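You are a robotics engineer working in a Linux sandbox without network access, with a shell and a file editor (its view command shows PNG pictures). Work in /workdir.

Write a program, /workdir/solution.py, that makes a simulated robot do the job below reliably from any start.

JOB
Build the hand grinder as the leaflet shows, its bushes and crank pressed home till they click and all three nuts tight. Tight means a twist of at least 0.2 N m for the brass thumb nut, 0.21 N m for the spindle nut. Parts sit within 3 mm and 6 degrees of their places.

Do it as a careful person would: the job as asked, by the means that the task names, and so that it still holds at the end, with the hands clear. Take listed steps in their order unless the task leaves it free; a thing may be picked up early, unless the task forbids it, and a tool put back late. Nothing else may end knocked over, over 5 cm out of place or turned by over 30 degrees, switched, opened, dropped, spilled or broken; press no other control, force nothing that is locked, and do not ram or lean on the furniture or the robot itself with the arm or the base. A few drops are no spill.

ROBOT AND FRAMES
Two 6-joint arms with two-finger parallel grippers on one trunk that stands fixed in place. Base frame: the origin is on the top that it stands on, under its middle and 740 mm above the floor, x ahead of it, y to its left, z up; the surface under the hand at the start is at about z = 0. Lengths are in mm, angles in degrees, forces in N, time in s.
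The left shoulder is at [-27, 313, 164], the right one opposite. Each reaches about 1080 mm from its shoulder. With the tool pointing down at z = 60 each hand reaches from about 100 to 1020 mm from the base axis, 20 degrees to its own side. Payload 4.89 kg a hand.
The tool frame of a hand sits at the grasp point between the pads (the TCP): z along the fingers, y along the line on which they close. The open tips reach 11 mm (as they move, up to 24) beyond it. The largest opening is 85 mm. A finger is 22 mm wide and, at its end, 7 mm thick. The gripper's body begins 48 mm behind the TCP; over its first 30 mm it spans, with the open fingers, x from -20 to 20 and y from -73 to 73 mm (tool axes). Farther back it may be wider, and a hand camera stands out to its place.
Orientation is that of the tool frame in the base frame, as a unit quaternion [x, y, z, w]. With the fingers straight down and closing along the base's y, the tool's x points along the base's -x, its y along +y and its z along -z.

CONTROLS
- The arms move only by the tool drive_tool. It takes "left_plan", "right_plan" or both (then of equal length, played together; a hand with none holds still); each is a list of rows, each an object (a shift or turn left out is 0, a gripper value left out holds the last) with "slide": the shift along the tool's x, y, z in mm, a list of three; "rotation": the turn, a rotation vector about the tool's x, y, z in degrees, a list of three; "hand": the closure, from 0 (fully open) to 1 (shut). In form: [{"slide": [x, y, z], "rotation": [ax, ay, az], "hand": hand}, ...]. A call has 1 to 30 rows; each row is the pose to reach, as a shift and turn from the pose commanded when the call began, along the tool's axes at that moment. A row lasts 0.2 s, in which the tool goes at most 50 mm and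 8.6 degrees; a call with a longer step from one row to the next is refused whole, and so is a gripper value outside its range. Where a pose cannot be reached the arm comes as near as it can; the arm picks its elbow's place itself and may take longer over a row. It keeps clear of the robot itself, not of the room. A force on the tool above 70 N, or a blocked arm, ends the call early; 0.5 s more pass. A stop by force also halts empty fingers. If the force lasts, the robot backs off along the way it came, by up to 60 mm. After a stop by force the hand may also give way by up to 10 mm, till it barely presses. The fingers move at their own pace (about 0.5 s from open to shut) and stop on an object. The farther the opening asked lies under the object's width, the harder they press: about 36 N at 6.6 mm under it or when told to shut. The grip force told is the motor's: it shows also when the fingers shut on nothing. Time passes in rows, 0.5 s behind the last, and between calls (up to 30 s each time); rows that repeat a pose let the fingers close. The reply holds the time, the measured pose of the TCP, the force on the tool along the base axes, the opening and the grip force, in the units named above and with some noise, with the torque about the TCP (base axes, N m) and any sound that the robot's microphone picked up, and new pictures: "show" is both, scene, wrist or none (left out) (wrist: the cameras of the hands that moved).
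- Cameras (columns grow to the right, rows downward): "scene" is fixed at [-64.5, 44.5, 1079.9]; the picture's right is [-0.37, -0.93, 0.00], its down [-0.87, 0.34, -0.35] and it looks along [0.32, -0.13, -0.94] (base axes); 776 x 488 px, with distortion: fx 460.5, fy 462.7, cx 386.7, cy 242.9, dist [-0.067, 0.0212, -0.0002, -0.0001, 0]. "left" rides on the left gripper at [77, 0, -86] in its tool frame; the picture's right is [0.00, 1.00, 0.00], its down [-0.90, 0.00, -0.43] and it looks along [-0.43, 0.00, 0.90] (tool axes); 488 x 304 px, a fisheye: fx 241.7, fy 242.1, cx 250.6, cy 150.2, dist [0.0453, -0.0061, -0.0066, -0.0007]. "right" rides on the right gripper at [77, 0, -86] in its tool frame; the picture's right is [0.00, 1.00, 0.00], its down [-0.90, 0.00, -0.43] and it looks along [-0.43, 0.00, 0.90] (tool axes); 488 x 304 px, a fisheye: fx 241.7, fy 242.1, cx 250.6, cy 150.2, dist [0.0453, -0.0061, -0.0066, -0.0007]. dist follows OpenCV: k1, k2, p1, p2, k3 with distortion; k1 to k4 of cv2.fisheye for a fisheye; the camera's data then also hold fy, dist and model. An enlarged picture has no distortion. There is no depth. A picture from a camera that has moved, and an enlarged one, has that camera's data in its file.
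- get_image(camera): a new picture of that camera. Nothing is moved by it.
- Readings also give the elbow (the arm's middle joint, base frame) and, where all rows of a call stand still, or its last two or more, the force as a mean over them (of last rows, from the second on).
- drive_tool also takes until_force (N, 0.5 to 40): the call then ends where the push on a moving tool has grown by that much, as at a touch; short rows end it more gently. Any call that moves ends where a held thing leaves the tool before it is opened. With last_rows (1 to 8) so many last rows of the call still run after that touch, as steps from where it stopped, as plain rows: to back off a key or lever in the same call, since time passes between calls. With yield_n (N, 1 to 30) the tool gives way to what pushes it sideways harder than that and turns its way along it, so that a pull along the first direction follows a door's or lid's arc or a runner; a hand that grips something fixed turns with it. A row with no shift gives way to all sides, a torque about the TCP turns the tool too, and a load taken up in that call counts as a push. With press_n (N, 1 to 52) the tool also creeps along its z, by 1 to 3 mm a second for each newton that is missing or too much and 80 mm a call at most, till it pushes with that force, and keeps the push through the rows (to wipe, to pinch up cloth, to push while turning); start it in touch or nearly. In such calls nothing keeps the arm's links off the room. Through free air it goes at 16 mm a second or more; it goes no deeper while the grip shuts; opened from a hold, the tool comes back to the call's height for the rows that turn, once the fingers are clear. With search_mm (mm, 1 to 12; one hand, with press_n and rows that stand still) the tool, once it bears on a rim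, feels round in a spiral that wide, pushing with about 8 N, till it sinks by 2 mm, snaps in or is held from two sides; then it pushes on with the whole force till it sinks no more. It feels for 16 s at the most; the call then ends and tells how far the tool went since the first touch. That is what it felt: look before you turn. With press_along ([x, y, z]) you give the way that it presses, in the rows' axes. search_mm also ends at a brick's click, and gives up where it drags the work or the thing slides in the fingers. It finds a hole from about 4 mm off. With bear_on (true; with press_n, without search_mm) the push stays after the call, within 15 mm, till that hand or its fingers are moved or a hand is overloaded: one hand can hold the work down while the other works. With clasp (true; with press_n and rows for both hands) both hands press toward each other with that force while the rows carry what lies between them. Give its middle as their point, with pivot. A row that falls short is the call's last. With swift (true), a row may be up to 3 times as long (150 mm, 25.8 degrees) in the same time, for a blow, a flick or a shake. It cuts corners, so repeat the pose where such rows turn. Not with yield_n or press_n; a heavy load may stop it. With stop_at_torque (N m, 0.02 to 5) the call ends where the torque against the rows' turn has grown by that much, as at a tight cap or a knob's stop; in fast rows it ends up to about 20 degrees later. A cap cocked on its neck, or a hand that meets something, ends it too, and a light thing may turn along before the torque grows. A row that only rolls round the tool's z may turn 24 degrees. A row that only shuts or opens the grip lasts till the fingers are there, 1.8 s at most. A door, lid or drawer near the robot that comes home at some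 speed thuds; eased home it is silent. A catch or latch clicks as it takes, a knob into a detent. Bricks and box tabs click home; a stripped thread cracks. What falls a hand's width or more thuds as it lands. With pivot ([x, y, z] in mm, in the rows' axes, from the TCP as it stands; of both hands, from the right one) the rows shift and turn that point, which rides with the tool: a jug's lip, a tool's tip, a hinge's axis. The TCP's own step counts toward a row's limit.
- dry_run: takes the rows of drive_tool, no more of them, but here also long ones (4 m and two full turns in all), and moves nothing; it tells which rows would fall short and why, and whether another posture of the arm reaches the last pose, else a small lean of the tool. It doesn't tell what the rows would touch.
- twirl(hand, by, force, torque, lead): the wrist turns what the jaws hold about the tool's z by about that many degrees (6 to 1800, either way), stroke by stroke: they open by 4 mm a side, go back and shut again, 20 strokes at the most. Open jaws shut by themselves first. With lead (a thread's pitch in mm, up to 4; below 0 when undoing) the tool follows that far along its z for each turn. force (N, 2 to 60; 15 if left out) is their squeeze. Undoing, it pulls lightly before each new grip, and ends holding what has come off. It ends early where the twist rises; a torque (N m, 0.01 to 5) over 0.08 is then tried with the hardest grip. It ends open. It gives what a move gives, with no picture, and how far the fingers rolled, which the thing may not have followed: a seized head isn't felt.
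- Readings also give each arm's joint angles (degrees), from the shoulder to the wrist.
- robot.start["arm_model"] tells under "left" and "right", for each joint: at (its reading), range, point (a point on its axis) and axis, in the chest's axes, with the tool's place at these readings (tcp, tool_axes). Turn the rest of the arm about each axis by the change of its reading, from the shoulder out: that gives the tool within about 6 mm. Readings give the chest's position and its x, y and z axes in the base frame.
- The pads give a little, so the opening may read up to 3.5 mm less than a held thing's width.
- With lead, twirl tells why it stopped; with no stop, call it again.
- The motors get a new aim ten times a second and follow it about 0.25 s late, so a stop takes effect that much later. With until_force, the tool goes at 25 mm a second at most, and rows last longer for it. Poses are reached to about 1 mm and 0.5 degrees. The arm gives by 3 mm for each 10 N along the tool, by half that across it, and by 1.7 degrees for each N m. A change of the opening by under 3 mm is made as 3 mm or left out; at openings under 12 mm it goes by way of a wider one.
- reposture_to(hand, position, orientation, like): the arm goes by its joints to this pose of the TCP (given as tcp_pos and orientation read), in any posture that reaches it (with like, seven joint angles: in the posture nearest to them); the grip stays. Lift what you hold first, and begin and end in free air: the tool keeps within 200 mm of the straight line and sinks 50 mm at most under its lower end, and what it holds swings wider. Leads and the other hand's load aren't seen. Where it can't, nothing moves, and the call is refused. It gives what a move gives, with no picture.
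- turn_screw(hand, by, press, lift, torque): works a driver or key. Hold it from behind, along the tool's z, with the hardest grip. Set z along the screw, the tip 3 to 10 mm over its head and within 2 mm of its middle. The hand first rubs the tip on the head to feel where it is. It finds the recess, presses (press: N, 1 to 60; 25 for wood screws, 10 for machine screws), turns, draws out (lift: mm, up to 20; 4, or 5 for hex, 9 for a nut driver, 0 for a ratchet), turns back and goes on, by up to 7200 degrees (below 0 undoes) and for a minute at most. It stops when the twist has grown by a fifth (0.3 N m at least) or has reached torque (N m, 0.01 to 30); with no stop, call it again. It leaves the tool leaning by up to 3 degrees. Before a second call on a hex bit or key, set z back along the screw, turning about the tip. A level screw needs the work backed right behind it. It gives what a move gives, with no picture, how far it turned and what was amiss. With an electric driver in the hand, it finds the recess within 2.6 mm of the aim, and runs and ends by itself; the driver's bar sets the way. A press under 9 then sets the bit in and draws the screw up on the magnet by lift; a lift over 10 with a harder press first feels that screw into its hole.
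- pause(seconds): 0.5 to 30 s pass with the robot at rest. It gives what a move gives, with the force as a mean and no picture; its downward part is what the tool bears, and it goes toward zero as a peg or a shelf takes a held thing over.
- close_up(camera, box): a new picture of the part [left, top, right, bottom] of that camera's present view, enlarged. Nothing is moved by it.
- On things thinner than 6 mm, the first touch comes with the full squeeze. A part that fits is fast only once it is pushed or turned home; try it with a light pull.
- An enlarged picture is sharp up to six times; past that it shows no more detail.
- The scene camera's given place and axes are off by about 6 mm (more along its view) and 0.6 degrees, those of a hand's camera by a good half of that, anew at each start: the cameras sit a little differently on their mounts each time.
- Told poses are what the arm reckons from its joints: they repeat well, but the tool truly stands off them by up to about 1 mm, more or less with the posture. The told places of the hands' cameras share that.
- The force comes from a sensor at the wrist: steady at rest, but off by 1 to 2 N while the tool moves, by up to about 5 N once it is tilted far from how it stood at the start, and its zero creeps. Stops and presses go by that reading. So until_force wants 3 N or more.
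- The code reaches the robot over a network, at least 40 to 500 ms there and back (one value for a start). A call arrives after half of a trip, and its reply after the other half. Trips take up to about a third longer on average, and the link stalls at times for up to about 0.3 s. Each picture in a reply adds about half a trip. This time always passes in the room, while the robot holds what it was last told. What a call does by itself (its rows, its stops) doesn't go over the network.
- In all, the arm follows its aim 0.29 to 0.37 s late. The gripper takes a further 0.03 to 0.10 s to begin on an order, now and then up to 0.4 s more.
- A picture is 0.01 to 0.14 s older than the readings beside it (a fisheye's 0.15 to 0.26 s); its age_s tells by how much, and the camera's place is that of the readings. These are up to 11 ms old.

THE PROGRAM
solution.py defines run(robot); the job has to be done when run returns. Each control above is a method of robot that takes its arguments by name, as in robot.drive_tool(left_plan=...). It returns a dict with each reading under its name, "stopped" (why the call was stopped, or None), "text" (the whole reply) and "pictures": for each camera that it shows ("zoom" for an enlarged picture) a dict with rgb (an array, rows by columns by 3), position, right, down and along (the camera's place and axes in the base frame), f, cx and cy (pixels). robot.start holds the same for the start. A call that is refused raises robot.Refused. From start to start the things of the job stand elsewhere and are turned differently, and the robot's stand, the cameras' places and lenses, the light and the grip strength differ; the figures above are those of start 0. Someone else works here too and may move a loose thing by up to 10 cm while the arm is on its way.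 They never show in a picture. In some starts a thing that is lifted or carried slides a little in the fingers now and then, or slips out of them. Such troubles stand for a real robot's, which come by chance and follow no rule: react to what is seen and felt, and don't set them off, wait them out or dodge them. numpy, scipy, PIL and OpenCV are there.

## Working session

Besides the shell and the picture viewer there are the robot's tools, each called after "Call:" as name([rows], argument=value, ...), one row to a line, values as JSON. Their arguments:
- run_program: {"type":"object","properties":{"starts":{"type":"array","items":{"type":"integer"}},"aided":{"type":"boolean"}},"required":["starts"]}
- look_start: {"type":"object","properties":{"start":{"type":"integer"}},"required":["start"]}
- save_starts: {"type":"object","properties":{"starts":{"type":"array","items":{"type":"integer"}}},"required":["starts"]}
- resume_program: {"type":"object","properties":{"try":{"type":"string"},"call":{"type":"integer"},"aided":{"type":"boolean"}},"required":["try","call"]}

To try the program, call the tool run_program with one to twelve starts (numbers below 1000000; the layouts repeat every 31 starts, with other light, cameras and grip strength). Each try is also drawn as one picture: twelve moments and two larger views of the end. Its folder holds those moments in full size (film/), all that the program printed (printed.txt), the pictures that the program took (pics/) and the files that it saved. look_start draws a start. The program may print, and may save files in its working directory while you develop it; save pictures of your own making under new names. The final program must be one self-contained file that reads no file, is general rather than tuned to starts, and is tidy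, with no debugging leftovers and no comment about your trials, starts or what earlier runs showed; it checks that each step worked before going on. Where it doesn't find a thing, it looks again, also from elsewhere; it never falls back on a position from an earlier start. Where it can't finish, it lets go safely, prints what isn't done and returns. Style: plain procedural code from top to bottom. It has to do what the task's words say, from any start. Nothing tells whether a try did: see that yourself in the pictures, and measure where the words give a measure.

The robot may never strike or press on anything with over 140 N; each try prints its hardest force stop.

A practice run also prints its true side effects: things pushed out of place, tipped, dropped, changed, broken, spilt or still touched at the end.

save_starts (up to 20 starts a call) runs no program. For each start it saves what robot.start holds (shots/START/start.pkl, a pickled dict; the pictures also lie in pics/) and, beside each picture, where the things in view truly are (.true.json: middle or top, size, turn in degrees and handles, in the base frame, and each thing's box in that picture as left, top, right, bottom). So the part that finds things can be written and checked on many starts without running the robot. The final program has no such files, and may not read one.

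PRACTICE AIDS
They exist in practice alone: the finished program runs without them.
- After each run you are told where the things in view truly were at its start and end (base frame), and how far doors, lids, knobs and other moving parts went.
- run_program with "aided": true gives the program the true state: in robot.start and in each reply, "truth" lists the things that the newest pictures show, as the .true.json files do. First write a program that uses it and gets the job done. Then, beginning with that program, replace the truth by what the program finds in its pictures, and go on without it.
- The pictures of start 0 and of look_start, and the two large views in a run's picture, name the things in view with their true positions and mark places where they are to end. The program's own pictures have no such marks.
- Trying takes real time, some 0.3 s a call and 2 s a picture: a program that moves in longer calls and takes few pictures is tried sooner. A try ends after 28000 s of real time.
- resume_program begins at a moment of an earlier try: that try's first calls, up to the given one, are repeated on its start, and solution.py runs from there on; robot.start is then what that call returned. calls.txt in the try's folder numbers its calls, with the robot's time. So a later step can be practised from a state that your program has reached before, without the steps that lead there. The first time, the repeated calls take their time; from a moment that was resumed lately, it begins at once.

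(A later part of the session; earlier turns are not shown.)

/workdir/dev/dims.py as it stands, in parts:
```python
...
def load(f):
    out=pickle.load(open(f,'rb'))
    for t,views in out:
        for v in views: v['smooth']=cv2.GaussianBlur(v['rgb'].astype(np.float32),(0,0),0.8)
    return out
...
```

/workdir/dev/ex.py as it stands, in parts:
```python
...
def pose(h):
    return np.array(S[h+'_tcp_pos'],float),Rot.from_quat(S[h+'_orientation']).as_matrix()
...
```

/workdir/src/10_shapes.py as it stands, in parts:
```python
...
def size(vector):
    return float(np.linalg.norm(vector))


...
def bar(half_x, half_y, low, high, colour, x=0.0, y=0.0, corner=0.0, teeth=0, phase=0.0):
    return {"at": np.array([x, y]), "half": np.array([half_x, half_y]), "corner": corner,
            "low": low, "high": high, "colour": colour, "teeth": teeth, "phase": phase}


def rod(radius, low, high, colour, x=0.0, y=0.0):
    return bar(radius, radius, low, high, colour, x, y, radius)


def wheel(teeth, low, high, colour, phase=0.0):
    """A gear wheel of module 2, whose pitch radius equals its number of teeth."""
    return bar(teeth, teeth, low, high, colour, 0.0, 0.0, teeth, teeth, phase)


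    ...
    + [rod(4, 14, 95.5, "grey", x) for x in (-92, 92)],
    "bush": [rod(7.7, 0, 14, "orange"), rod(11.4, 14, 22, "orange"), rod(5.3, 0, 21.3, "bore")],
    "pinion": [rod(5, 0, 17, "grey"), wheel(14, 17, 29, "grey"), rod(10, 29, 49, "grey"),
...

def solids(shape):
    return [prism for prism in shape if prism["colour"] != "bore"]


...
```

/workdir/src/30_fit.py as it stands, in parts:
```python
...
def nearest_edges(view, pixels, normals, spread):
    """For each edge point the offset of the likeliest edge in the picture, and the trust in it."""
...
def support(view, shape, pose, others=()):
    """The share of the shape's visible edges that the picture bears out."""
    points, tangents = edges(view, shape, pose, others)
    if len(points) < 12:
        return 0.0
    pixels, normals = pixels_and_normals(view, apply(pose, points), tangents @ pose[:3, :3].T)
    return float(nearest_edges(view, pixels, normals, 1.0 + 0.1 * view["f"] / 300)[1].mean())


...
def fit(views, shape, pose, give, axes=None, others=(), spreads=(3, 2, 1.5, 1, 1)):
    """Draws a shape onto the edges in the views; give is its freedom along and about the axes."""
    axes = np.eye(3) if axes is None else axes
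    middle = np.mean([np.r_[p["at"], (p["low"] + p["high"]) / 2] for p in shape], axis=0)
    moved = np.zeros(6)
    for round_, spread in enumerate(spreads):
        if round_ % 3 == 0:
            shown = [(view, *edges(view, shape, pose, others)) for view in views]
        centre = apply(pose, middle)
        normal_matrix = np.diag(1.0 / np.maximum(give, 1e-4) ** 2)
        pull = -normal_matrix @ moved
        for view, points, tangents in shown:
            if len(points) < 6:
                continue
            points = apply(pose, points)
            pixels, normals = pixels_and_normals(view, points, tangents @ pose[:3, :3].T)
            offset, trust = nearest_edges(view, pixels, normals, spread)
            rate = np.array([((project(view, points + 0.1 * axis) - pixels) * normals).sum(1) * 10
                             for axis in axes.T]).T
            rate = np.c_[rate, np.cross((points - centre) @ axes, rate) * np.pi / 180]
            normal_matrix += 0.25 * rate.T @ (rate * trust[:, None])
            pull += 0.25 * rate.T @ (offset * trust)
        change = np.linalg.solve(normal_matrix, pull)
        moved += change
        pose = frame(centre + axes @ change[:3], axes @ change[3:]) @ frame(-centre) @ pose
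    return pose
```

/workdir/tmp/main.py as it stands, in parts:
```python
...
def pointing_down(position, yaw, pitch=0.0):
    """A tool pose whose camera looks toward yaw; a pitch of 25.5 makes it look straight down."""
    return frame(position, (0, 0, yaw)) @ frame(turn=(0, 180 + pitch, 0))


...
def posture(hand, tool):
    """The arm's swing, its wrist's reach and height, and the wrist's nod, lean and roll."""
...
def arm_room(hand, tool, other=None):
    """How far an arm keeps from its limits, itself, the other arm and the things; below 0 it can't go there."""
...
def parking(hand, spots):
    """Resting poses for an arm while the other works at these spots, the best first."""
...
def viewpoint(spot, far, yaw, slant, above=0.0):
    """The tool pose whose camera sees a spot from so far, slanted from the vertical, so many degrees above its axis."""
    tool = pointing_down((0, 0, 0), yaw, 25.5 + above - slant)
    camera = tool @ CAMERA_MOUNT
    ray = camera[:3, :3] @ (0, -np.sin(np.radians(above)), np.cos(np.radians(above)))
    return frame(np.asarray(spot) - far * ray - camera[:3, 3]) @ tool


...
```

View /workdir/tmp/a.png

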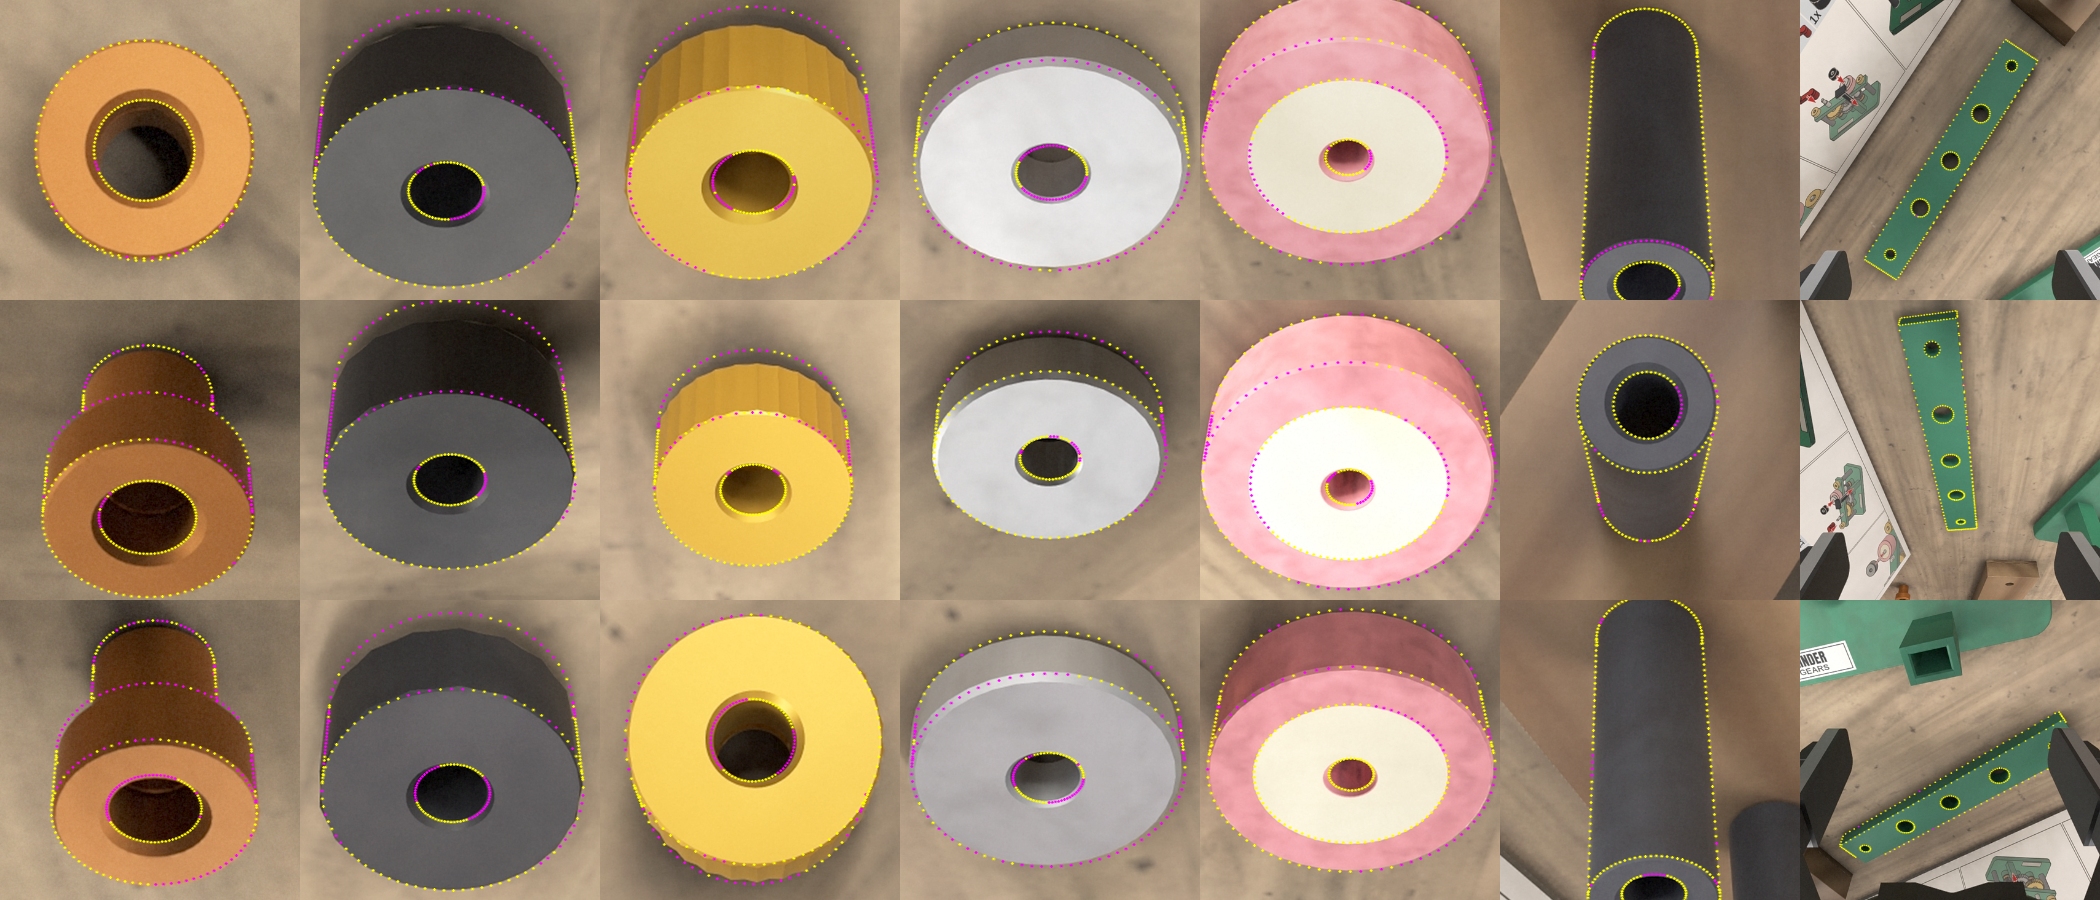

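```bash
cd /workdir; python3 - <<'E'
p='/workdir/src/10_shapes.py'; s=open(p).read()
a=s.index('    "bush": ['); b=s.index('def solids')
s=s[:a]+'''    "bush": [rod(7.6, 0, 14.4, "orange"), rod(11.3, 14.4, 22, "orange"), rod(5.25, 0, 21.3, "bore")],
    "pinion": [rod(4.9, 0, 17, "grey"), wheel(14, 17, 29, "grey"), rod(9.9, 29, 49.6, "grey"),
               rod(6.9, 49.6, 62, "grey"), rod(3.8, 62, 110.5, "grey")],
    "double gear": [rod(4.9, 0, 17, "grey"), wheel(32, 17, 28, "grey"), wheel(14, 28, 42, "grey"),
                    rod(9.9, 42, 49.6, "grey"), rod(7, 49.6, 66.5, "grey"), rod(5.4, 66.5, 68, "grey")],
    "drive gear": [rod(4.9, 0, 17, "grey"), rod(9.9, 17, 31, "grey"), wheel(32, 31, 41, "yellow"),
                   rod(9.9, 41, 49.6, "grey"), rod(7, 49.6, 77, "grey"), rod(5, 77, 91, "grey"),
                   rod(3.8, 91, 92, "grey")],
    "pillar": [rod(8.95, 0, 56, "grey"), rod(4.4, 0, 55.2, "bore")],
    "bridge": [bar(107, 16, 0, 9.8, "green")] + [rod(7.5, 0, 9.8, "bore", x) for x in (-46, 0, 46)]
    + [rod(4.6, 0, 9.8, "bore", x) for x in (-92, 92)],
    "flange": [rod(16.95, 0.5, 7.1, "grey"), rod(16, 0, 8, "grey"), rod(4.4, 0, 7.4, "bore")],
    "thumb nut": [rod(9, 0, 2.5, "yellow"), rod(13.1, 2.5, 14, "yellow"), rod(4.4, 0, 13.3, "bore")],
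    "stone": [rod(28, 0.5, 15.6, "pink"), rod(19, 0, 16.1, "pale"), rod(4.4, 0, 15.3, "bore")],
    "tool rest": [bar(6.9, 4.4, 0, 75.6, "grey"), bar(19.8, 11.8, 75.6, 83.8, "grey")],
    "crank": [rod(11, 0, 20.8, "red"), bar(18, 6.8, 14, 20.5, "red", 27.7), rod(7, 20.5, 56, "wood", 40),
              rod(9, 32, 50, "wood", 40)],
    "spindle nut": [rod(10, 0, 2.5, "grey"), rod(15.1, 2.5, 15, "grey"), rod(4.4, 0, 14.3, "bore")],
}
TOOTH = np.array([(-2.3, 1.85), (-1.2, 1.58), (-0.1, 1.35), (0.8, 0.9)])  # radial place, half width
TOOTH_TIP, TOOTH_ROOT = 1.7, -2.9


'''+s[b:]
open(p,'w').write(s)
p='/workdir/src/30_fit.py'; s=open(p).read()
s=s.replace('''            normal_matrix += 0.25 * rate.T @ (rate * trust[:, None])
            pull += 0.25 * rate.T @ (offset * trust)
''','''            error = np.hypot(0.8, 0.15 * view["f"] / size(centre - view["pose"][:3, 3]))
            trust *= 25 / (trust.sum() + 40) / error ** 2
            normal_matrix += rate.T @ (rate * trust[:, None])
            pull += rate.T @ (offset * trust)
''')
s=s.replace('''    return float(nearest_edges(view, pixels, normals, 1.0 + 0.1 * view["f"] / 300)[1].mean())''','''    spread = np.hypot(1.0, 0.3 * view["f"] / size(pose[:3, 3] - view["pose"][:3, 3]))
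    return float(nearest_edges(view, pixels, normals, spread)[1].mean())''')
open(p,'w').write(s)
E
python3 dev/dims.py runs/017_start3/parts.pkl 'spindle nut' 'thumb nut' flange 'drive gear' pinion 'tool rest' crank| grep -v flank | cut -c1-150
python3 - <<'E'
import sys; sys.path.insert(0,'/workdir/dev')
from aid import *
arms,things,n=pickle.load(open('/workdir/runs/015_start3/pinion.pkl','rb')); ARMS.update(arms); THINGS[:]=things
ARMS['left']['aim']=pointing_down((134,46,150),0)
for t in parking('left',[np.array([90,204,30.])]): 
    print(np.round(posture('left',t)),max(arm_room('right',viewpoint((90,204,30),180,y,20,0),t) for y in range(0,360,30)))
E
```

```text
drive gear [352.89 362.6   -0.  ] tilt 0.00 yaw 75.00 0.7 free z [ 0. -0. -0.] single [0.5, 0.0, -0.0, 0.4, 0.4, 0.2, 0.4, 0.4]
   2 yellow [32 32] tip=41: dr +0.05 dz -0.16 n 239 tr 0.85
   2 yellow [32 32] root=41: dr +0.08 dz -0.05 n 235 tr 0.89
   3 grey [9.9 9.9] low=41: dr +0.01 dz +0.20 n 259 tr 0.86
   3 grey [9.9 9.9] high=49.6: dr +0.06 dz -0.20 n 356 tr 0.84
   4 grey [7 7] low=49.6: dr -0.02 dz +0.45 n 179 tr 0.79
   4 grey [7 7] high=77: dr +0.03 dz +0.04 n 235 tr 0.82
   5 grey [5 5] low=77: dr -0.09 dz +0.03 n 129 tr 0.71
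   5 grey [5 5] high=91: dr +0.04 dz -0.05 n 196 tr 0.81
   6 grey [3.8 3.8] low=91: dr +0.01 dz +1.19 n 85 tr 0.73
   6 grey [3.8 3.8] high=92: dr +0.04 dz +0.22 n 140 tr 0.74
pinion [208.93 164.44   0.  ] tilt 0.00 yaw 167.00 0.56 free z [0.   0.07 0.45] single [-0.5, -0.2, -0.1, -1.5, -0.9, -0.7, -0.9, -1.4]
   0 grey [4.9 4.9] low=0: dr -0.10 dz +0.04 n 42 tr 0.69
   1 grey [14 14] tip=29: dr +0.05 dz +0.57 n 85 tr 0.81
   1 grey [14 14] root=29: dr +0.04 dz +0.79 n 71 tr 0.70
   2 grey [9.9 9.9] low=29: dr +0.18 dz +1.56 n 259 tr 0.82
   2 grey [9.9 9.9] high=49.6: dr +0.04 dz +0.02 n 358 tr 0.75
   3 grey [6.9 6.9] low=49.6: dr +0.16 dz +0.57 n 177 tr 0.69
   3 grey [6.9 6.9] high=62: dr +0.09 dz +0.04 n 262 tr 0.70
   4 grey [3.8 3.8] low=62: dr +0.11 dz +1.00 n 95 tr 0.71
   4 grey [3.8 3.8] high=110.5: dr -0.59 dz +0.31 n 140 tr 0.65
spindle nut [163.83 -92.19   0.  ] tilt 0.00 yaw 0.00 0.67 free z [ 0.01  0.12 -0.01] single [-0.4, -0.2, -0.0, -0.1, 0.1, -0.1, 0.8, 0.1]
   1 grey [15.1 15.1] low=2.5: dr +0.18 dz +0.77 n 280 tr 0.60
   1 grey [15.1 15.1] high=15: dr +0.10 dz +0.00 n 640 tr 0.65
   2 bore [4.4 4.4] high=14.3: dr -0.04 dz -0.06 n 192 tr 0.62
thumb nut [ 274.69 -237.59    0.  ] tilt 0.00 yaw 67.00 0.7 free z [ 0.   -0.    0.05] single [0.2, 0.1, -0.2, -0.2, -0.2, 0.4, -0.1, 0.2]
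   1 yellow [13.1 13.1] low=2.5: dr +0.30 dz +0.96 n 320 tr 0.71
   1 yellow [13.1 13.1] high=14: dr +0.04 dz +0.12 n 640 tr 0.73
   2 bore [4.4 4.4] high=13.3: dr -0.03 dz -0.04 n 192 tr 0.78
flange [ 348.42 -209.73    0.  ] tilt 0.00 yaw 46.00 0.64 free z [0.01 0.11 0.01] single [0.4, 0.4, 0.7, 0.5, 0.7, 0.3, 0.4, 0.4]
   0 grey [16.95 16.95] low=0.5: dr -0.02 dz +0.24 n 315 tr 0.67
   0 grey [16.95 16.95] high=7.1: dr -0.08 dz +0.01 n 640 tr 0.63
   1 grey [16 16] high=8: dr +0.21 dz +0.10 n 640 tr 0.63
   2 bore [4.4 4.4] high=7.4: dr +0.06 dz -0.02 n 192 tr 0.70
crank [ 454.84 -402.63   22.  ] tilt 0.00 yaw -93.44 0.35 free z [ 0.   -0.01  0.12] single [-0.4, 0.1, -0.6, -0.2, 0.1, -0.2, -0.2, -0.1]
   0 red [11 11] low=0: dr +0.05 dz +0.18 n 231 tr 0.84
   0 red [11 11] high=20.8: dr -0.00 dz +0.01 n 525 tr 0.73
   1 red [18.   6.8] low=14: dr +0.06 dz +0.92 dx +0.05 n 306 tr 0.79
   1 red [18.   6.8] high=20.5: dr -0.01 dz +0.10 dx +0.14 n 478 tr 0.69
   2 wood [7 7] low=20.5: dr +0.20 dz +0.65 n 172 tr 0.40
   2 wood [7 7] high=56: dr +0.00 dz -0.01 n 280 tr 0.71
   3 wood [9 9] low=32: dr -0.26 dz -2.07 n 243 tr 0.39
   3 wood [9 9] high=50: dr +0.51 dz -0.28 n 293 tr 0.42
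tool rest [ 419.64 -517.76   -0.01] tilt 0.00 yaw -167.83 0.44 free z [ 0.03  0.03 -0.27] single [-0.4, -0.7, -0.4, -0.3, -0.1, 0.3, -0.6, 0.3]
   0 grey [6.9 4.4] low=0: dr -0.11 dz -0.05 dx -0.23 n 172 tr 0.71
   1 grey [19.8 11.8] low=75.6: dr -0.25 dz -0.66 dx -0.34 n 475 tr 0.65
   1 grey [19.8 11.8] high=83.8: dr -0.03 dz -0.11 dx -0.01 n 894 tr 0.59
[115. 420. 610.   0.   0.   0.] 27.0
[ 80. 420. 610.   0.   0.   0.] 27.0
[-35. 280. 610.   0.   0.   0.] -6.730600283430363
[-10. 280. 610.   0.   0.   0.] -29.074255864697676
[ 15. 280. 610.   0.   0.   0.] -46.63487406985338
[ 45. 360. 610.   0.   0.   0.] -15.12604231224769
```

```bash
cd /workdir; ls; wc -l src/*.py dev/*.py; cat src/10_shapes.py
```

```text
dev
pics
runs
shots
solution.py
src
start0
tmp
  193 src/10_shapes.py
  100 src/20_arm.py
  148 src/30_fit.py
  276 src/40_move.py
   81 src/50_measure.py
   66 src/60_grasp.py
   34 dev/aid.py
   56 dev/ba.py
   20 dev/ba2.py
   45 dev/dims.py
   48 dev/dims_bed.py
   41 dev/ex.py
   68 dev/exp1.py
   31 dev/lib.py
   14 dev/m7.py
   11 dev/mont.py
   29 dev/pic.py
 1261 total
"""Builds the hand grinder of the leaflet with two arms and their hand cameras.

Lengths are in mm, angles in degrees, poses are 4 x 4 matrices in the base frame.
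"""
from functools import lru_cache
from itertools import islice

import cv2
import numpy as np
from scipy.optimize import least_squares
from scipy.spatial.distance import cdist
from scipy.spatial.transform import Rotation

# ------------------------------------------------------------------ poses


def frame(position=(0, 0, 0), turn=(0, 0, 0)):
    """The pose with this position and rotation vector."""
    pose = np.eye(4)
    pose[:3, :3] = Rotation.from_rotvec(np.array(turn, float), degrees=True).as_matrix()
    pose[:3, 3] = position
    return pose


def apply(pose, points):
    return np.asarray(points) @ pose[:3, :3].T + pose[:3, 3]


def inverse(pose):
    back = np.eye(4)
    back[:3, :3] = pose[:3, :3].T
    back[:3, 3] = -pose[:3, 3] @ pose[:3, :3]
    return back


def turn_of(pose):
    return Rotation.from_matrix(pose[:3, :3]).as_rotvec(degrees=True)


def size(vector):
    return float(np.linalg.norm(vector))


def wrap(angle, period=360.0):
    return (angle + period / 2) % period - period / 2


def heading(vector):
    return float(np.degrees(np.arctan2(vector[1], vector[0])))


def raised(pose, height):
    return frame((0, 0, height)) @ pose


# ------------------------------------------------------------------ shapes
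# A shape is a list of upright prisms; those of colour "bore" are holes.


def bar(half_x, half_y, low, high, colour, x=0.0, y=0.0, corner=0.0, teeth=0, phase=0.0):
    return {"at": np.array([x, y]), "half": np.array([half_x, half_y]), "corner": corner,
            "low": low, "high": high, "colour": colour, "teeth": teeth, "phase": phase}


def rod(radius, low, high, colour, x=0.0, y=0.0):
    return bar(radius, radius, low, high, colour, x, y, radius)


def wheel(teeth, low, high, colour, phase=0.0):
    """A gear wheel of module 2, whose pitch radius equals its number of teeth."""
    return bar(teeth, teeth, low, high, colour, 0.0, 0.0, teeth, teeth, phase)


SHAPES = {
    "bed": [bar(109.8, 50.8, 0, 14, "green", y=-9, corner=12), bar(35.3, 9.1, 13.9, 14, "pale", -40, -47),
            bar(11, 8.5, 14, 61.5, "green", 46, -44), bar(7.4, 5, 14, 60.7, "bore", 46, -44)]
    + [rod(13.9, 14, 29, "green", x) for x in (-46, 0, 46)]
    + [rod(8.1, 14, 28.5, "bore", x) for x in (-46, 0, 46)]
    + [rod(4, 14, 95.5, "grey", x) for x in (-92, 92)],
    "bush": [rod(7.6, 0, 14.4, "orange"), rod(11.3, 14.4, 22, "orange"), rod(5.25, 0, 21.3, "bore")],
    "pinion": [rod(4.9, 0, 17, "grey"), wheel(14, 17, 29, "grey"), rod(9.9, 29, 49.6, "grey"),
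               rod(6.9, 49.6, 62, "grey"), rod(3.8, 62, 110.5, "grey")],
    "double gear": [rod(4.9, 0, 17, "grey"), wheel(32, 17, 28, "grey"), wheel(14, 28, 42, "grey"),
                    rod(9.9, 42, 49.6, "grey"), rod(7, 49.6, 66.5, "grey"), rod(5.4, 66.5, 68, "grey")],
    "drive gear": [rod(4.9, 0, 17, "grey"), rod(9.9, 17, 31, "grey"), wheel(32, 31, 41, "yellow"),
                   rod(9.9, 41, 49.6, "grey"), rod(7, 49.6, 77, "grey"), rod(5, 77, 91, "grey"),
                   rod(3.8, 91, 92, "grey")],
    "pillar": [rod(8.95, 0, 56, "grey"), rod(4.4, 0, 55.2, "bore")],
    "bridge": [bar(107, 16, 0, 9.8, "green")] + [rod(7.5, 0, 9.8, "bore", x) for x in (-46, 0, 46)]
    + [rod(4.6, 0, 9.8, "bore", x) for x in (-92, 92)],
    "flange": [rod(16.95, 0.5, 7.1, "grey"), rod(16, 0, 8, "grey"), rod(4.4, 0, 7.4, "bore")],
    "thumb nut": [rod(9, 0, 2.5, "yellow"), rod(13.1, 2.5, 14, "yellow"), rod(4.4, 0, 13.3, "bore")],
    "stone": [rod(28, 0.5, 15.6, "pink"), rod(19, 0, 16.1, "pale"), rod(4.4, 0, 15.3, "bore")],
    "tool rest": [bar(6.9, 4.4, 0, 75.6, "grey"), bar(19.8, 11.8, 75.6, 83.8, "grey")],
    "crank": [rod(11, 0, 20.8, "red"), bar(18, 6.8, 14, 20.5, "red", 27.7), rod(7, 20.5, 56, "wood", 40),
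              rod(9, 32, 50, "wood", 40)],
    "spindle nut": [rod(10, 0, 2.5, "grey"), rod(15.1, 2.5, 15, "grey"), rod(4.4, 0, 14.3, "bore")],
}
TOOTH = np.array([(-2.3, 1.85), (-1.2, 1.58), (-0.1, 1.35), (0.8, 0.9)])  # radial place, half width
TOOTH_TIP, TOOTH_ROOT = 1.7, -2.9


def solids(shape):
    return [prism for prism in shape if prism["colour"] != "bore"]


def flat_distance(prism, xy):
    """Signed distance of points from a prism's cross-section."""
    q = np.abs(xy - prism["at"]) - prism["half"] + prism["corner"]
    outside = np.hypot(np.maximum(q[..., 0], 0), np.maximum(q[..., 1], 0))
    return outside + np.minimum(np.maximum(q[..., 0], q[..., 1]), 0) - prism["corner"]


def distance(shape, points):
    """Signed distance of points (in the shape's frame) from the shape."""
    nearest = np.full(len(points), np.inf)
    for prism in solids(shape):
        across = flat_distance(prism, points[:, :2]) - (TOOTH_TIP if prism["teeth"] else 0)
        along = np.maximum(prism["low"] - points[:, 2], points[:, 2] - prism["high"])
        outside = np.hypot(np.maximum(across, 0), np.maximum(along, 0))
        nearest = np.minimum(nearest, outside + np.minimum(np.maximum(across, along), 0))
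    return nearest


def outline(prism, step):
    """Points round a prism's cross-section, about a step apart, and their tangents."""
    points, tangents = [np.zeros((0, 2))], [np.zeros((0, 2))]
    core = prism["half"] - prism["corner"]
    if prism["corner"]:
        count = 4 * int(np.clip(prism["corner"] * 1.57 / step, 3, 20))
        angle = (np.arange(count) + 0.5) * 2 * np.pi / count
        out = np.c_[np.cos(angle), np.sin(angle)]
        points.append(np.sign(out) * core + prism["corner"] * out)
        tangents.append(np.c_[-out[:, 1], out[:, 0]])
    for k in (0, 1):
        if core[k] > 0:
            count = int(np.clip(2 * core[k] / step, 2, 40))
            for side in (-1, 1):
                line = np.full((count, 2), side * prism["half"][1 - k], float)
                line[:, k] = ((np.arange(count) + 0.5) / count * 2 - 1) * core[k]
                points.append(line)
                tangents.append(np.tile(np.eye(2)[k], (count, 1)))
    return np.vstack(points) + prism["at"], np.vstack(tangents)


def tooth_outline(prism):
    """Points on the flanks, tips and roots of a wheel's teeth, and their tangents."""
    teeth = prism["teeth"]
    flank = teeth + TOOTH[:, 0] + 1j * TOOTH[:, 1]
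    slope = np.gradient(flank) / np.abs(np.gradient(flank))
    gap = np.exp(1j * np.pi / teeth)
    points = np.r_[flank[:3], flank[:3].conj(), teeth + TOOTH_TIP, (teeth + TOOTH_ROOT) * gap]
    tangents = np.r_[slope[:3], slope[:3].conj(), 1j, 1j * gap]
    turns = np.exp(1j * (np.radians(prism["phase"]) + np.arange(teeth) * 2 * np.pi / teeth))[:, None]
    points, tangents = (turns * points).ravel(), (turns * tangents).ravel()
    return np.c_[points.real, points.imag] + prism["at"], np.c_[tangents.real, tangents.imag]


def at_height(xy, z):
    return np.c_[xy, np.full(len(xy), float(z))]


def skin(shape, step):
    """Points all over a shape's surface."""
    points = []
    for prism in solids(shape):
        ring = outline(prism, step)[0]
        for z in np.linspace(prism["low"], prism["high"], 2 + int((prism["high"] - prism["low"]) / step)):
            points.append(at_height(ring, z))
        for share in np.arange(0.1, 0.9, step / prism["half"].min()):
            inner = prism["at"] + (ring[::2] - prism["at"]) * share
            points += [at_height(inner, prism["low"]), at_height(inner, prism["high"])]
    return np.vstack(points)


def hidden(shape, points, eye):
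    """Which points (in the shape's frame) the shape hides from the eye."""
    rays = eye - points
    rays[np.abs(rays) < 1e-9] = 1e-9
    covered = np.zeros(len(points), bool)
    for prism in solids(shape):
        a = (np.r_[prism["at"] - prism["half"], prism["low"] + 0.1] - points) / rays
        b = (np.r_[prism["at"] + prism["half"], prism["high"] - 0.1] - points) / rays
        enter = np.maximum(np.minimum(a, b).max(1), 0)
        leave = np.minimum(np.maximum(a, b).min(1), 1)
        near = np.flatnonzero((leave > enter) & ~covered)
        if len(near):
            steps = enter[near, None] + (leave - enter)[near, None] * np.linspace(0, 1, 7)
            inside = flat_distance(prism, points[near, None, :2] + steps[..., None] * rays[near, None, :2])
            covered[near] = inside.min(1) < -0.2
    return covered
```

```bash
cd /workdir; cat src/20_arm.py src/30_fit.py
```

```text
# ------------------------------------------------------------------ the hand and the arm

CAMERA_MOUNT = np.array([[0, -0.9026, -0.4305, 77], [1, 0, 0, 0], [0, -0.4305, 0.9026, -86], [0, 0, 0, 1.0]])
WRIST_SHAPE = [rod(38.5, -200, -98, "grey"), bar(13, 18, -124, -82, "grey", -43),
               bar(19, 15, -118, -83, "grey", 81), bar(15, 8, -128, -104, "grey", 52)]


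def tip_reach(gap):
    """How far the finger tips stand beyond the tool point at this opening."""
    return np.sqrt(57.5 ** 2 - (gap / 2 - 5.7) ** 2) - 33.0


def hand_shape(gap):
    """The palm, fingers and links of a hand, in the tool frame."""
    tip, inner = tip_reach(gap), gap / 2
    shape = [bar(19, 20, -62, -48, "grey"), bar(19, 42, -100, -62, "grey")]
    for side in (-1, 1):
        shape += [bar(11, 3.5, tip - 37.5, tip, "grey", y=side * (inner + 3.5)),
                  bar(8, 3, tip - 40, tip - 6, "grey", y=side * (inner + 9.5)),
                  bar(14, 9.5, tip - 44, tip - 37.5, "grey", y=side * (inner + 10.5))]
        for k in range(5):
            inside = inner + 1 + (6 - inner) * k / 4.5
            outside = inner + 33 + (38 - inner) * min(k / 3.5, 1) * (inner < 38)
            low, high = np.array([k + 1, k]) / 5 * (-50 - tip) + tip - 44
            shape.append(bar(15.5 if k == 0 else 19.5, (outside - inside) / 2, low, high, "grey",
                             y=side * (outside + inside) / 2))
    return shape


SIDE = {"left": 1, "right": -1}
OTHER = {"left": "right", "right": "left"}
UP = np.array([0.0, 0.0, 1.0])
SHOULDER, UPPER_ARM, FOREARM, WRIST_ASIDE, WRIST_AHEAD, TOOL_LENGTH = 164.0, 425.0, 392.0, 134.0, 100.0, 242.0


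def foot(hand):
    return np.array([60.0, 420.0 * SIDE[hand], 0.0])


def pointing_down(position, yaw, pitch=0.0):
    """A tool pose whose camera looks toward yaw; a pitch of 25.5 makes it look straight down."""
    return frame(position, (0, 0, yaw)) @ frame(turn=(0, 180 + pitch, 0))


def arm_axes(hand, swing):
    c, s = np.cos(np.radians(swing)), np.sin(np.radians(swing))
    return np.array([c, s, 0.0]), SIDE[hand] * np.array([s, -c, 0.0])


def posture(hand, tool):
    """The arm's swing, its wrist's reach and height, and the wrist's nod, lean and roll."""
    along = tool[:3, 2]
    wrist = tool[:3, 3] - TOOL_LENGTH * along - foot(hand)
    reach = np.sqrt(max(wrist[0] ** 2 + wrist[1] ** 2 - WRIST_ASIDE ** 2, 1.0))
    swing = wrap(heading(wrist) + SIDE[hand] * heading((reach, WRIST_ASIDE)))
    ahead, aside = arm_axes(hand, swing)
    nod = np.arctan2(-along @ ahead, -along[2])
    back = np.sin(nod) * UP - np.cos(nod) * ahead
    roll = heading((tool[:3, 0] @ back, -SIDE[hand] * np.cross(back, tool[:3, 0]) @ along))
    return np.array([swing, reach, wrist[2], np.degrees(nod), np.degrees(np.arcsin(along @ aside)), roll])


def tool_of(hand, stance):
    """The tool pose of a posture."""
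    ahead, aside = arm_axes(hand, stance[0])
    nod, lean, roll = np.radians(stance[3:])
    back = np.sin(nod) * UP - np.cos(nod) * ahead
    along = -np.cos(lean) * (np.sin(nod) * ahead + np.cos(nod) * UP) + np.sin(lean) * aside
    across = np.cos(roll) * back - SIDE[hand] * np.sin(roll) * np.cross(along, back)
    tool = np.eye(4)
    tool[:3, :3] = np.c_[across, np.cross(along, across), along]
    tool[:3, 3] = foot(hand) + stance[1] * ahead + WRIST_ASIDE * aside + stance[2] * UP + TOOL_LENGTH * along
    return tool


def joints(stance):
    """The angles of shoulder, elbow and first wrist joint in a posture, and the arm's stretch."""
    nod = np.radians(stance[3])
    out, up = stance[1] - WRIST_AHEAD * np.cos(nod), stance[2] - SHOULDER + WRIST_AHEAD * np.sin(nod)
    bend = np.arccos(np.clip((out ** 2 + up ** 2 - UPPER_ARM ** 2 - FOREARM ** 2) / (2 * UPPER_ARM * FOREARM), -1, 1))
    lift = np.arctan2(out, up) - np.arctan2(FOREARM * np.sin(bend), UPPER_ARM + FOREARM * np.cos(bend))
    return np.degrees(lift), np.degrees(bend), np.degrees(lift + bend - nod), np.hypot(out, up)


def links(hand, stance):
    """The arm as a chain of balls: rows of x, y, z, radius."""
    ahead, aside = arm_axes(hand, stance[0])
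    lift, bend = np.radians(joints(stance)[:2])
    shoulder = foot(hand) + SHOULDER * UP
    elbow = shoulder + UPPER_ARM * (np.sin(lift) * ahead + np.cos(lift) * UP)
    fore = elbow + FOREARM * (np.sin(lift + bend) * ahead + np.cos(lift + bend) * UP)
    tool = tool_of(hand, stance)
    wrist = tool[:3, 3] - TOOL_LENGTH * tool[:3, 2]
    pieces = [(foot(hand), shoulder, 62, 4), (shoulder, shoulder + 165 * aside, 60, 6),
              (shoulder + 138 * aside, elbow + 138 * aside, 56, 9), (elbow + 165 * aside, elbow, 60, 4),
              (elbow, fore, 44, 10), (fore - 20 * aside, fore + WRIST_ASIDE * aside, 42, 5),
              (fore + WRIST_ASIDE * aside, wrist, 42, 3), (wrist - 25 * tool[:3, 2], wrist + 60 * tool[:3, 2], 42, 3)]
    return np.vstack([np.c_[np.linspace(a, b, count), np.full(count, radius)] for a, b, radius, count in pieces])


# ------------------------------------------------------------------ fitting shapes to pictures
# A view is an undistorted picture with its camera's pose and the hand that is in it.


def project(view, points):
    local = apply(inverse(view["pose"]), points)
    return local[:, :2] / np.maximum(local[:, 2:], 1.0) * view["f"] + view["centre"]


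def on_level(view, pixels, z):
    """Where the rays through these pixels meet the level plane at height z."""
    rays = np.c_[(np.atleast_2d(pixels) - view["centre"]) / view["f"], np.ones(len(np.atleast_2d(pixels)))]
    rays = rays @ view["pose"][:3, :3].T
    eye = view["pose"][:3, 3]
    return eye + rays * ((z - eye[2]) / np.minimum(rays[:, 2], -0.05))[:, None]


def in_sight(view, points, blockers):
    """Which points lie inside the picture and behind none of the (shape, pose) blockers."""
    pixels = project(view, points)
    seen = np.all((pixels > 4) & (pixels < np.array(view["smooth"].shape[1::-1]) - 5), axis=1)
    for shape, pose in list(blockers) + view["blockers"]:
        back = inverse(pose)
        seen[seen] = ~hidden(shape, apply(back, points[seen]), apply(back, view["pose"][:3, 3]))
    return seen


def edges(view, shape, pose, others=()):
    """The points of a shape's edges that the view shows, and their tangents, in the shape's frame."""
    eye = apply(inverse(pose), view["pose"][:3, 3])
    step = 3.0 * size(eye) / view["f"]
    points, tangents, probes = [], [], []
    for prism in shape:
        ring, along = tooth_outline(prism) if prism["teeth"] else outline(prism, step)
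        facing = prism["high"] if eye[2] > prism["high"] else prism["low"]
        for z in (facing,) if prism["teeth"] or prism["colour"] == "bore" else (prism["low"], prism["high"]):
            points.append(at_height(ring, z))
            tangents.append(at_height(along, 0))
            probes.append(points[-1] + (0, 0, (0.9 if z == prism["high"] else -0.9) * (prism["colour"] == "bore")))
        if prism["teeth"] or prism["colour"] == "bore":
            continue
        to_eye = eye[:2] - prism["at"]
        if prism["corner"] == 0:
            feet = prism["half"] * np.array([(1, 1), (1, -1), (-1, 1), (-1, -1)])
        elif prism["corner"] == prism["half"].max() < size(to_eye):
            angle = np.arctan2(to_eye[1], to_eye[0]) + np.arccos(prism["corner"] / size(to_eye)) * np.array([-1, 1])
            feet = prism["corner"] * np.c_[np.cos(angle), np.sin(angle)]
        else:
            continue
        count = int(min(40, (prism["high"] - prism["low"]) * size(to_eye) / size(eye) / step))
        for z in prism["low"] + (np.arange(count) + 0.5) / max(count, 1) * (prism["high"] - prism["low"]):
            points.append(at_height(feet + prism["at"], z))
            tangents.append(np.tile([0.0, 0.0, 1.0], (len(feet), 1)))
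            probes.append(points[-1])
    seen = in_sight(view, apply(pose, np.vstack(probes)), [(shape, pose)] + list(others))
    return np.vstack(points)[seen], np.vstack(tangents)[seen]


def pixels_and_normals(view, points, tangents):
    pixels = project(view, points)
    along = project(view, points + 0.2 * tangents) - pixels
    along /= np.maximum(np.hypot(along[:, 0], along[:, 1]), 1e-9)[:, None]
    return pixels, np.c_[-along[:, 1], along[:, 0]]


def sample(image, pixels):
    pixels = pixels.astype(np.float32)
    return cv2.remap(image, pixels[..., 0], pixels[..., 1], cv2.INTER_LINEAR, borderMode=cv2.BORDER_REPLICATE)


def contrast(view, pixels, normals, reach):
    """How sharply the colour changes across each edge point, at offsets of -reach..reach pixels."""
    offsets = np.arange(-reach - 0.5, reach + 1.0)
    profile = sample(view["smooth"], pixels[:, None] + offsets[None, :, None] * normals[:, None])
    return np.linalg.norm(np.diff(profile, axis=1), axis=2) / (profile.mean((1, 2))[:, None] + 30)


def nearest_edges(view, pixels, normals, spread):
    """For each edge point the offset of the likeliest edge in the picture, and the trust in it."""
    reach = int(2.5 * spread) + 2
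    slope = contrast(view, pixels, normals, reach)
    before, middle, after = slope[:, :-2], slope[:, 1:-1], slope[:, 2:]
    offset = np.arange(1 - reach, reach) + 0.5 * (after - before) / np.maximum(2 * middle - before - after, 1e-6)
    offset = np.clip(offset, -reach, reach)
    trust = middle ** 2 / (middle ** 2 + view["faint"] ** 2) * np.exp(-0.5 * (offset / spread) ** 2)
    trust[(middle < before) | (middle < after)] = 0
    best = (np.arange(len(pixels)), trust.argmax(1))
    return offset[best], trust[best]


def support(view, shape, pose, others=()):
    """The share of the shape's visible edges that the picture bears out."""
    points, tangents = edges(view, shape, pose, others)
    if len(points) < 12:
        return 0.0
    pixels, normals = pixels_and_normals(view, apply(pose, points), tangents @ pose[:3, :3].T)
    spread = np.hypot(1.0, 0.3 * view["f"] / size(pose[:3, 3] - view["pose"][:3, 3]))
    return float(nearest_edges(view, pixels, normals, spread)[1].mean())


def slide_to_edges(view, shape, pose, axes, reach, others=()):
    """Tries all shifts of up to reach along two axes and gives the pose whose edges agree best."""
    points, tangents = edges(view, shape, pose, others)
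    if len(points) < 12:
        return pose
    keep = slice(None, None, 1 + len(points) // 400)
    points, tangents = apply(pose, points[keep]), tangents[keep] @ pose[:3, :3].T
    pixels, normals = pixels_and_normals(view, points, tangents)
    rates = np.array([((project(view, points + axis) - pixels) * normals).sum(1) for axis in axes])
    span = int(reach * np.hypot(*rates).max()) + 2
    slope = contrast(view, pixels, normals, span)
    slope = slope ** 2 / (slope ** 2 + 4 * view["faint"] ** 2)
    steps = np.linspace(-reach, reach, 2 * min(span, 40) + 1)
    shifts = np.array([(a, b) for a in steps for b in steps if np.hypot(a, b) <= reach])
    columns = np.clip(np.rint(shifts @ rates).astype(int) + span, 0, 2 * span)
    return frame(shifts[slope[np.arange(len(points)), columns].mean(1).argmax()] @ np.array(axes)) @ pose


def fit(views, shape, pose, give, axes=None, others=(), spreads=(3, 2, 1.5, 1, 1)):
    """Draws a shape onto the edges in the views; give is its freedom along and about the axes."""
    axes = np.eye(3) if axes is None else axes
    middle = np.mean([np.r_[p["at"], (p["low"] + p["high"]) / 2] for p in shape], axis=0)
    moved = np.zeros(6)
    for round_, spread in enumerate(spreads):
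        if round_ % 3 == 0:
            shown = [(view, *edges(view, shape, pose, others)) for view in views]
        centre = apply(pose, middle)
        normal_matrix = np.diag(1.0 / np.maximum(give, 1e-4) ** 2)
        pull = -normal_matrix @ moved
        for view, points, tangents in shown:
            if len(points) < 6:
                continue
            points = apply(pose, points)
            pixels, normals = pixels_and_normals(view, points, tangents @ pose[:3, :3].T)
            offset, trust = nearest_edges(view, pixels, normals, spread)
            rate = np.array([((project(view, points + 0.1 * axis) - pixels) * normals).sum(1) * 10
                             for axis in axes.T]).T
            rate = np.c_[rate, np.cross((points - centre) @ axes, rate) * np.pi / 180]
            error = np.hypot(0.8, 0.15 * view["f"] / size(centre - view["pose"][:3, 3]))
            trust *= 25 / (trust.sum() + 40) / error ** 2
            normal_matrix += rate.T @ (rate * trust[:, None])
            pull += rate.T @ (offset * trust)
        change = np.linalg.solve(normal_matrix, pull)
        moved += change
        pose = frame(centre + axes @ change[:3], axes @ change[3:]) @ frame(-centre) @ pose
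    return pose
```

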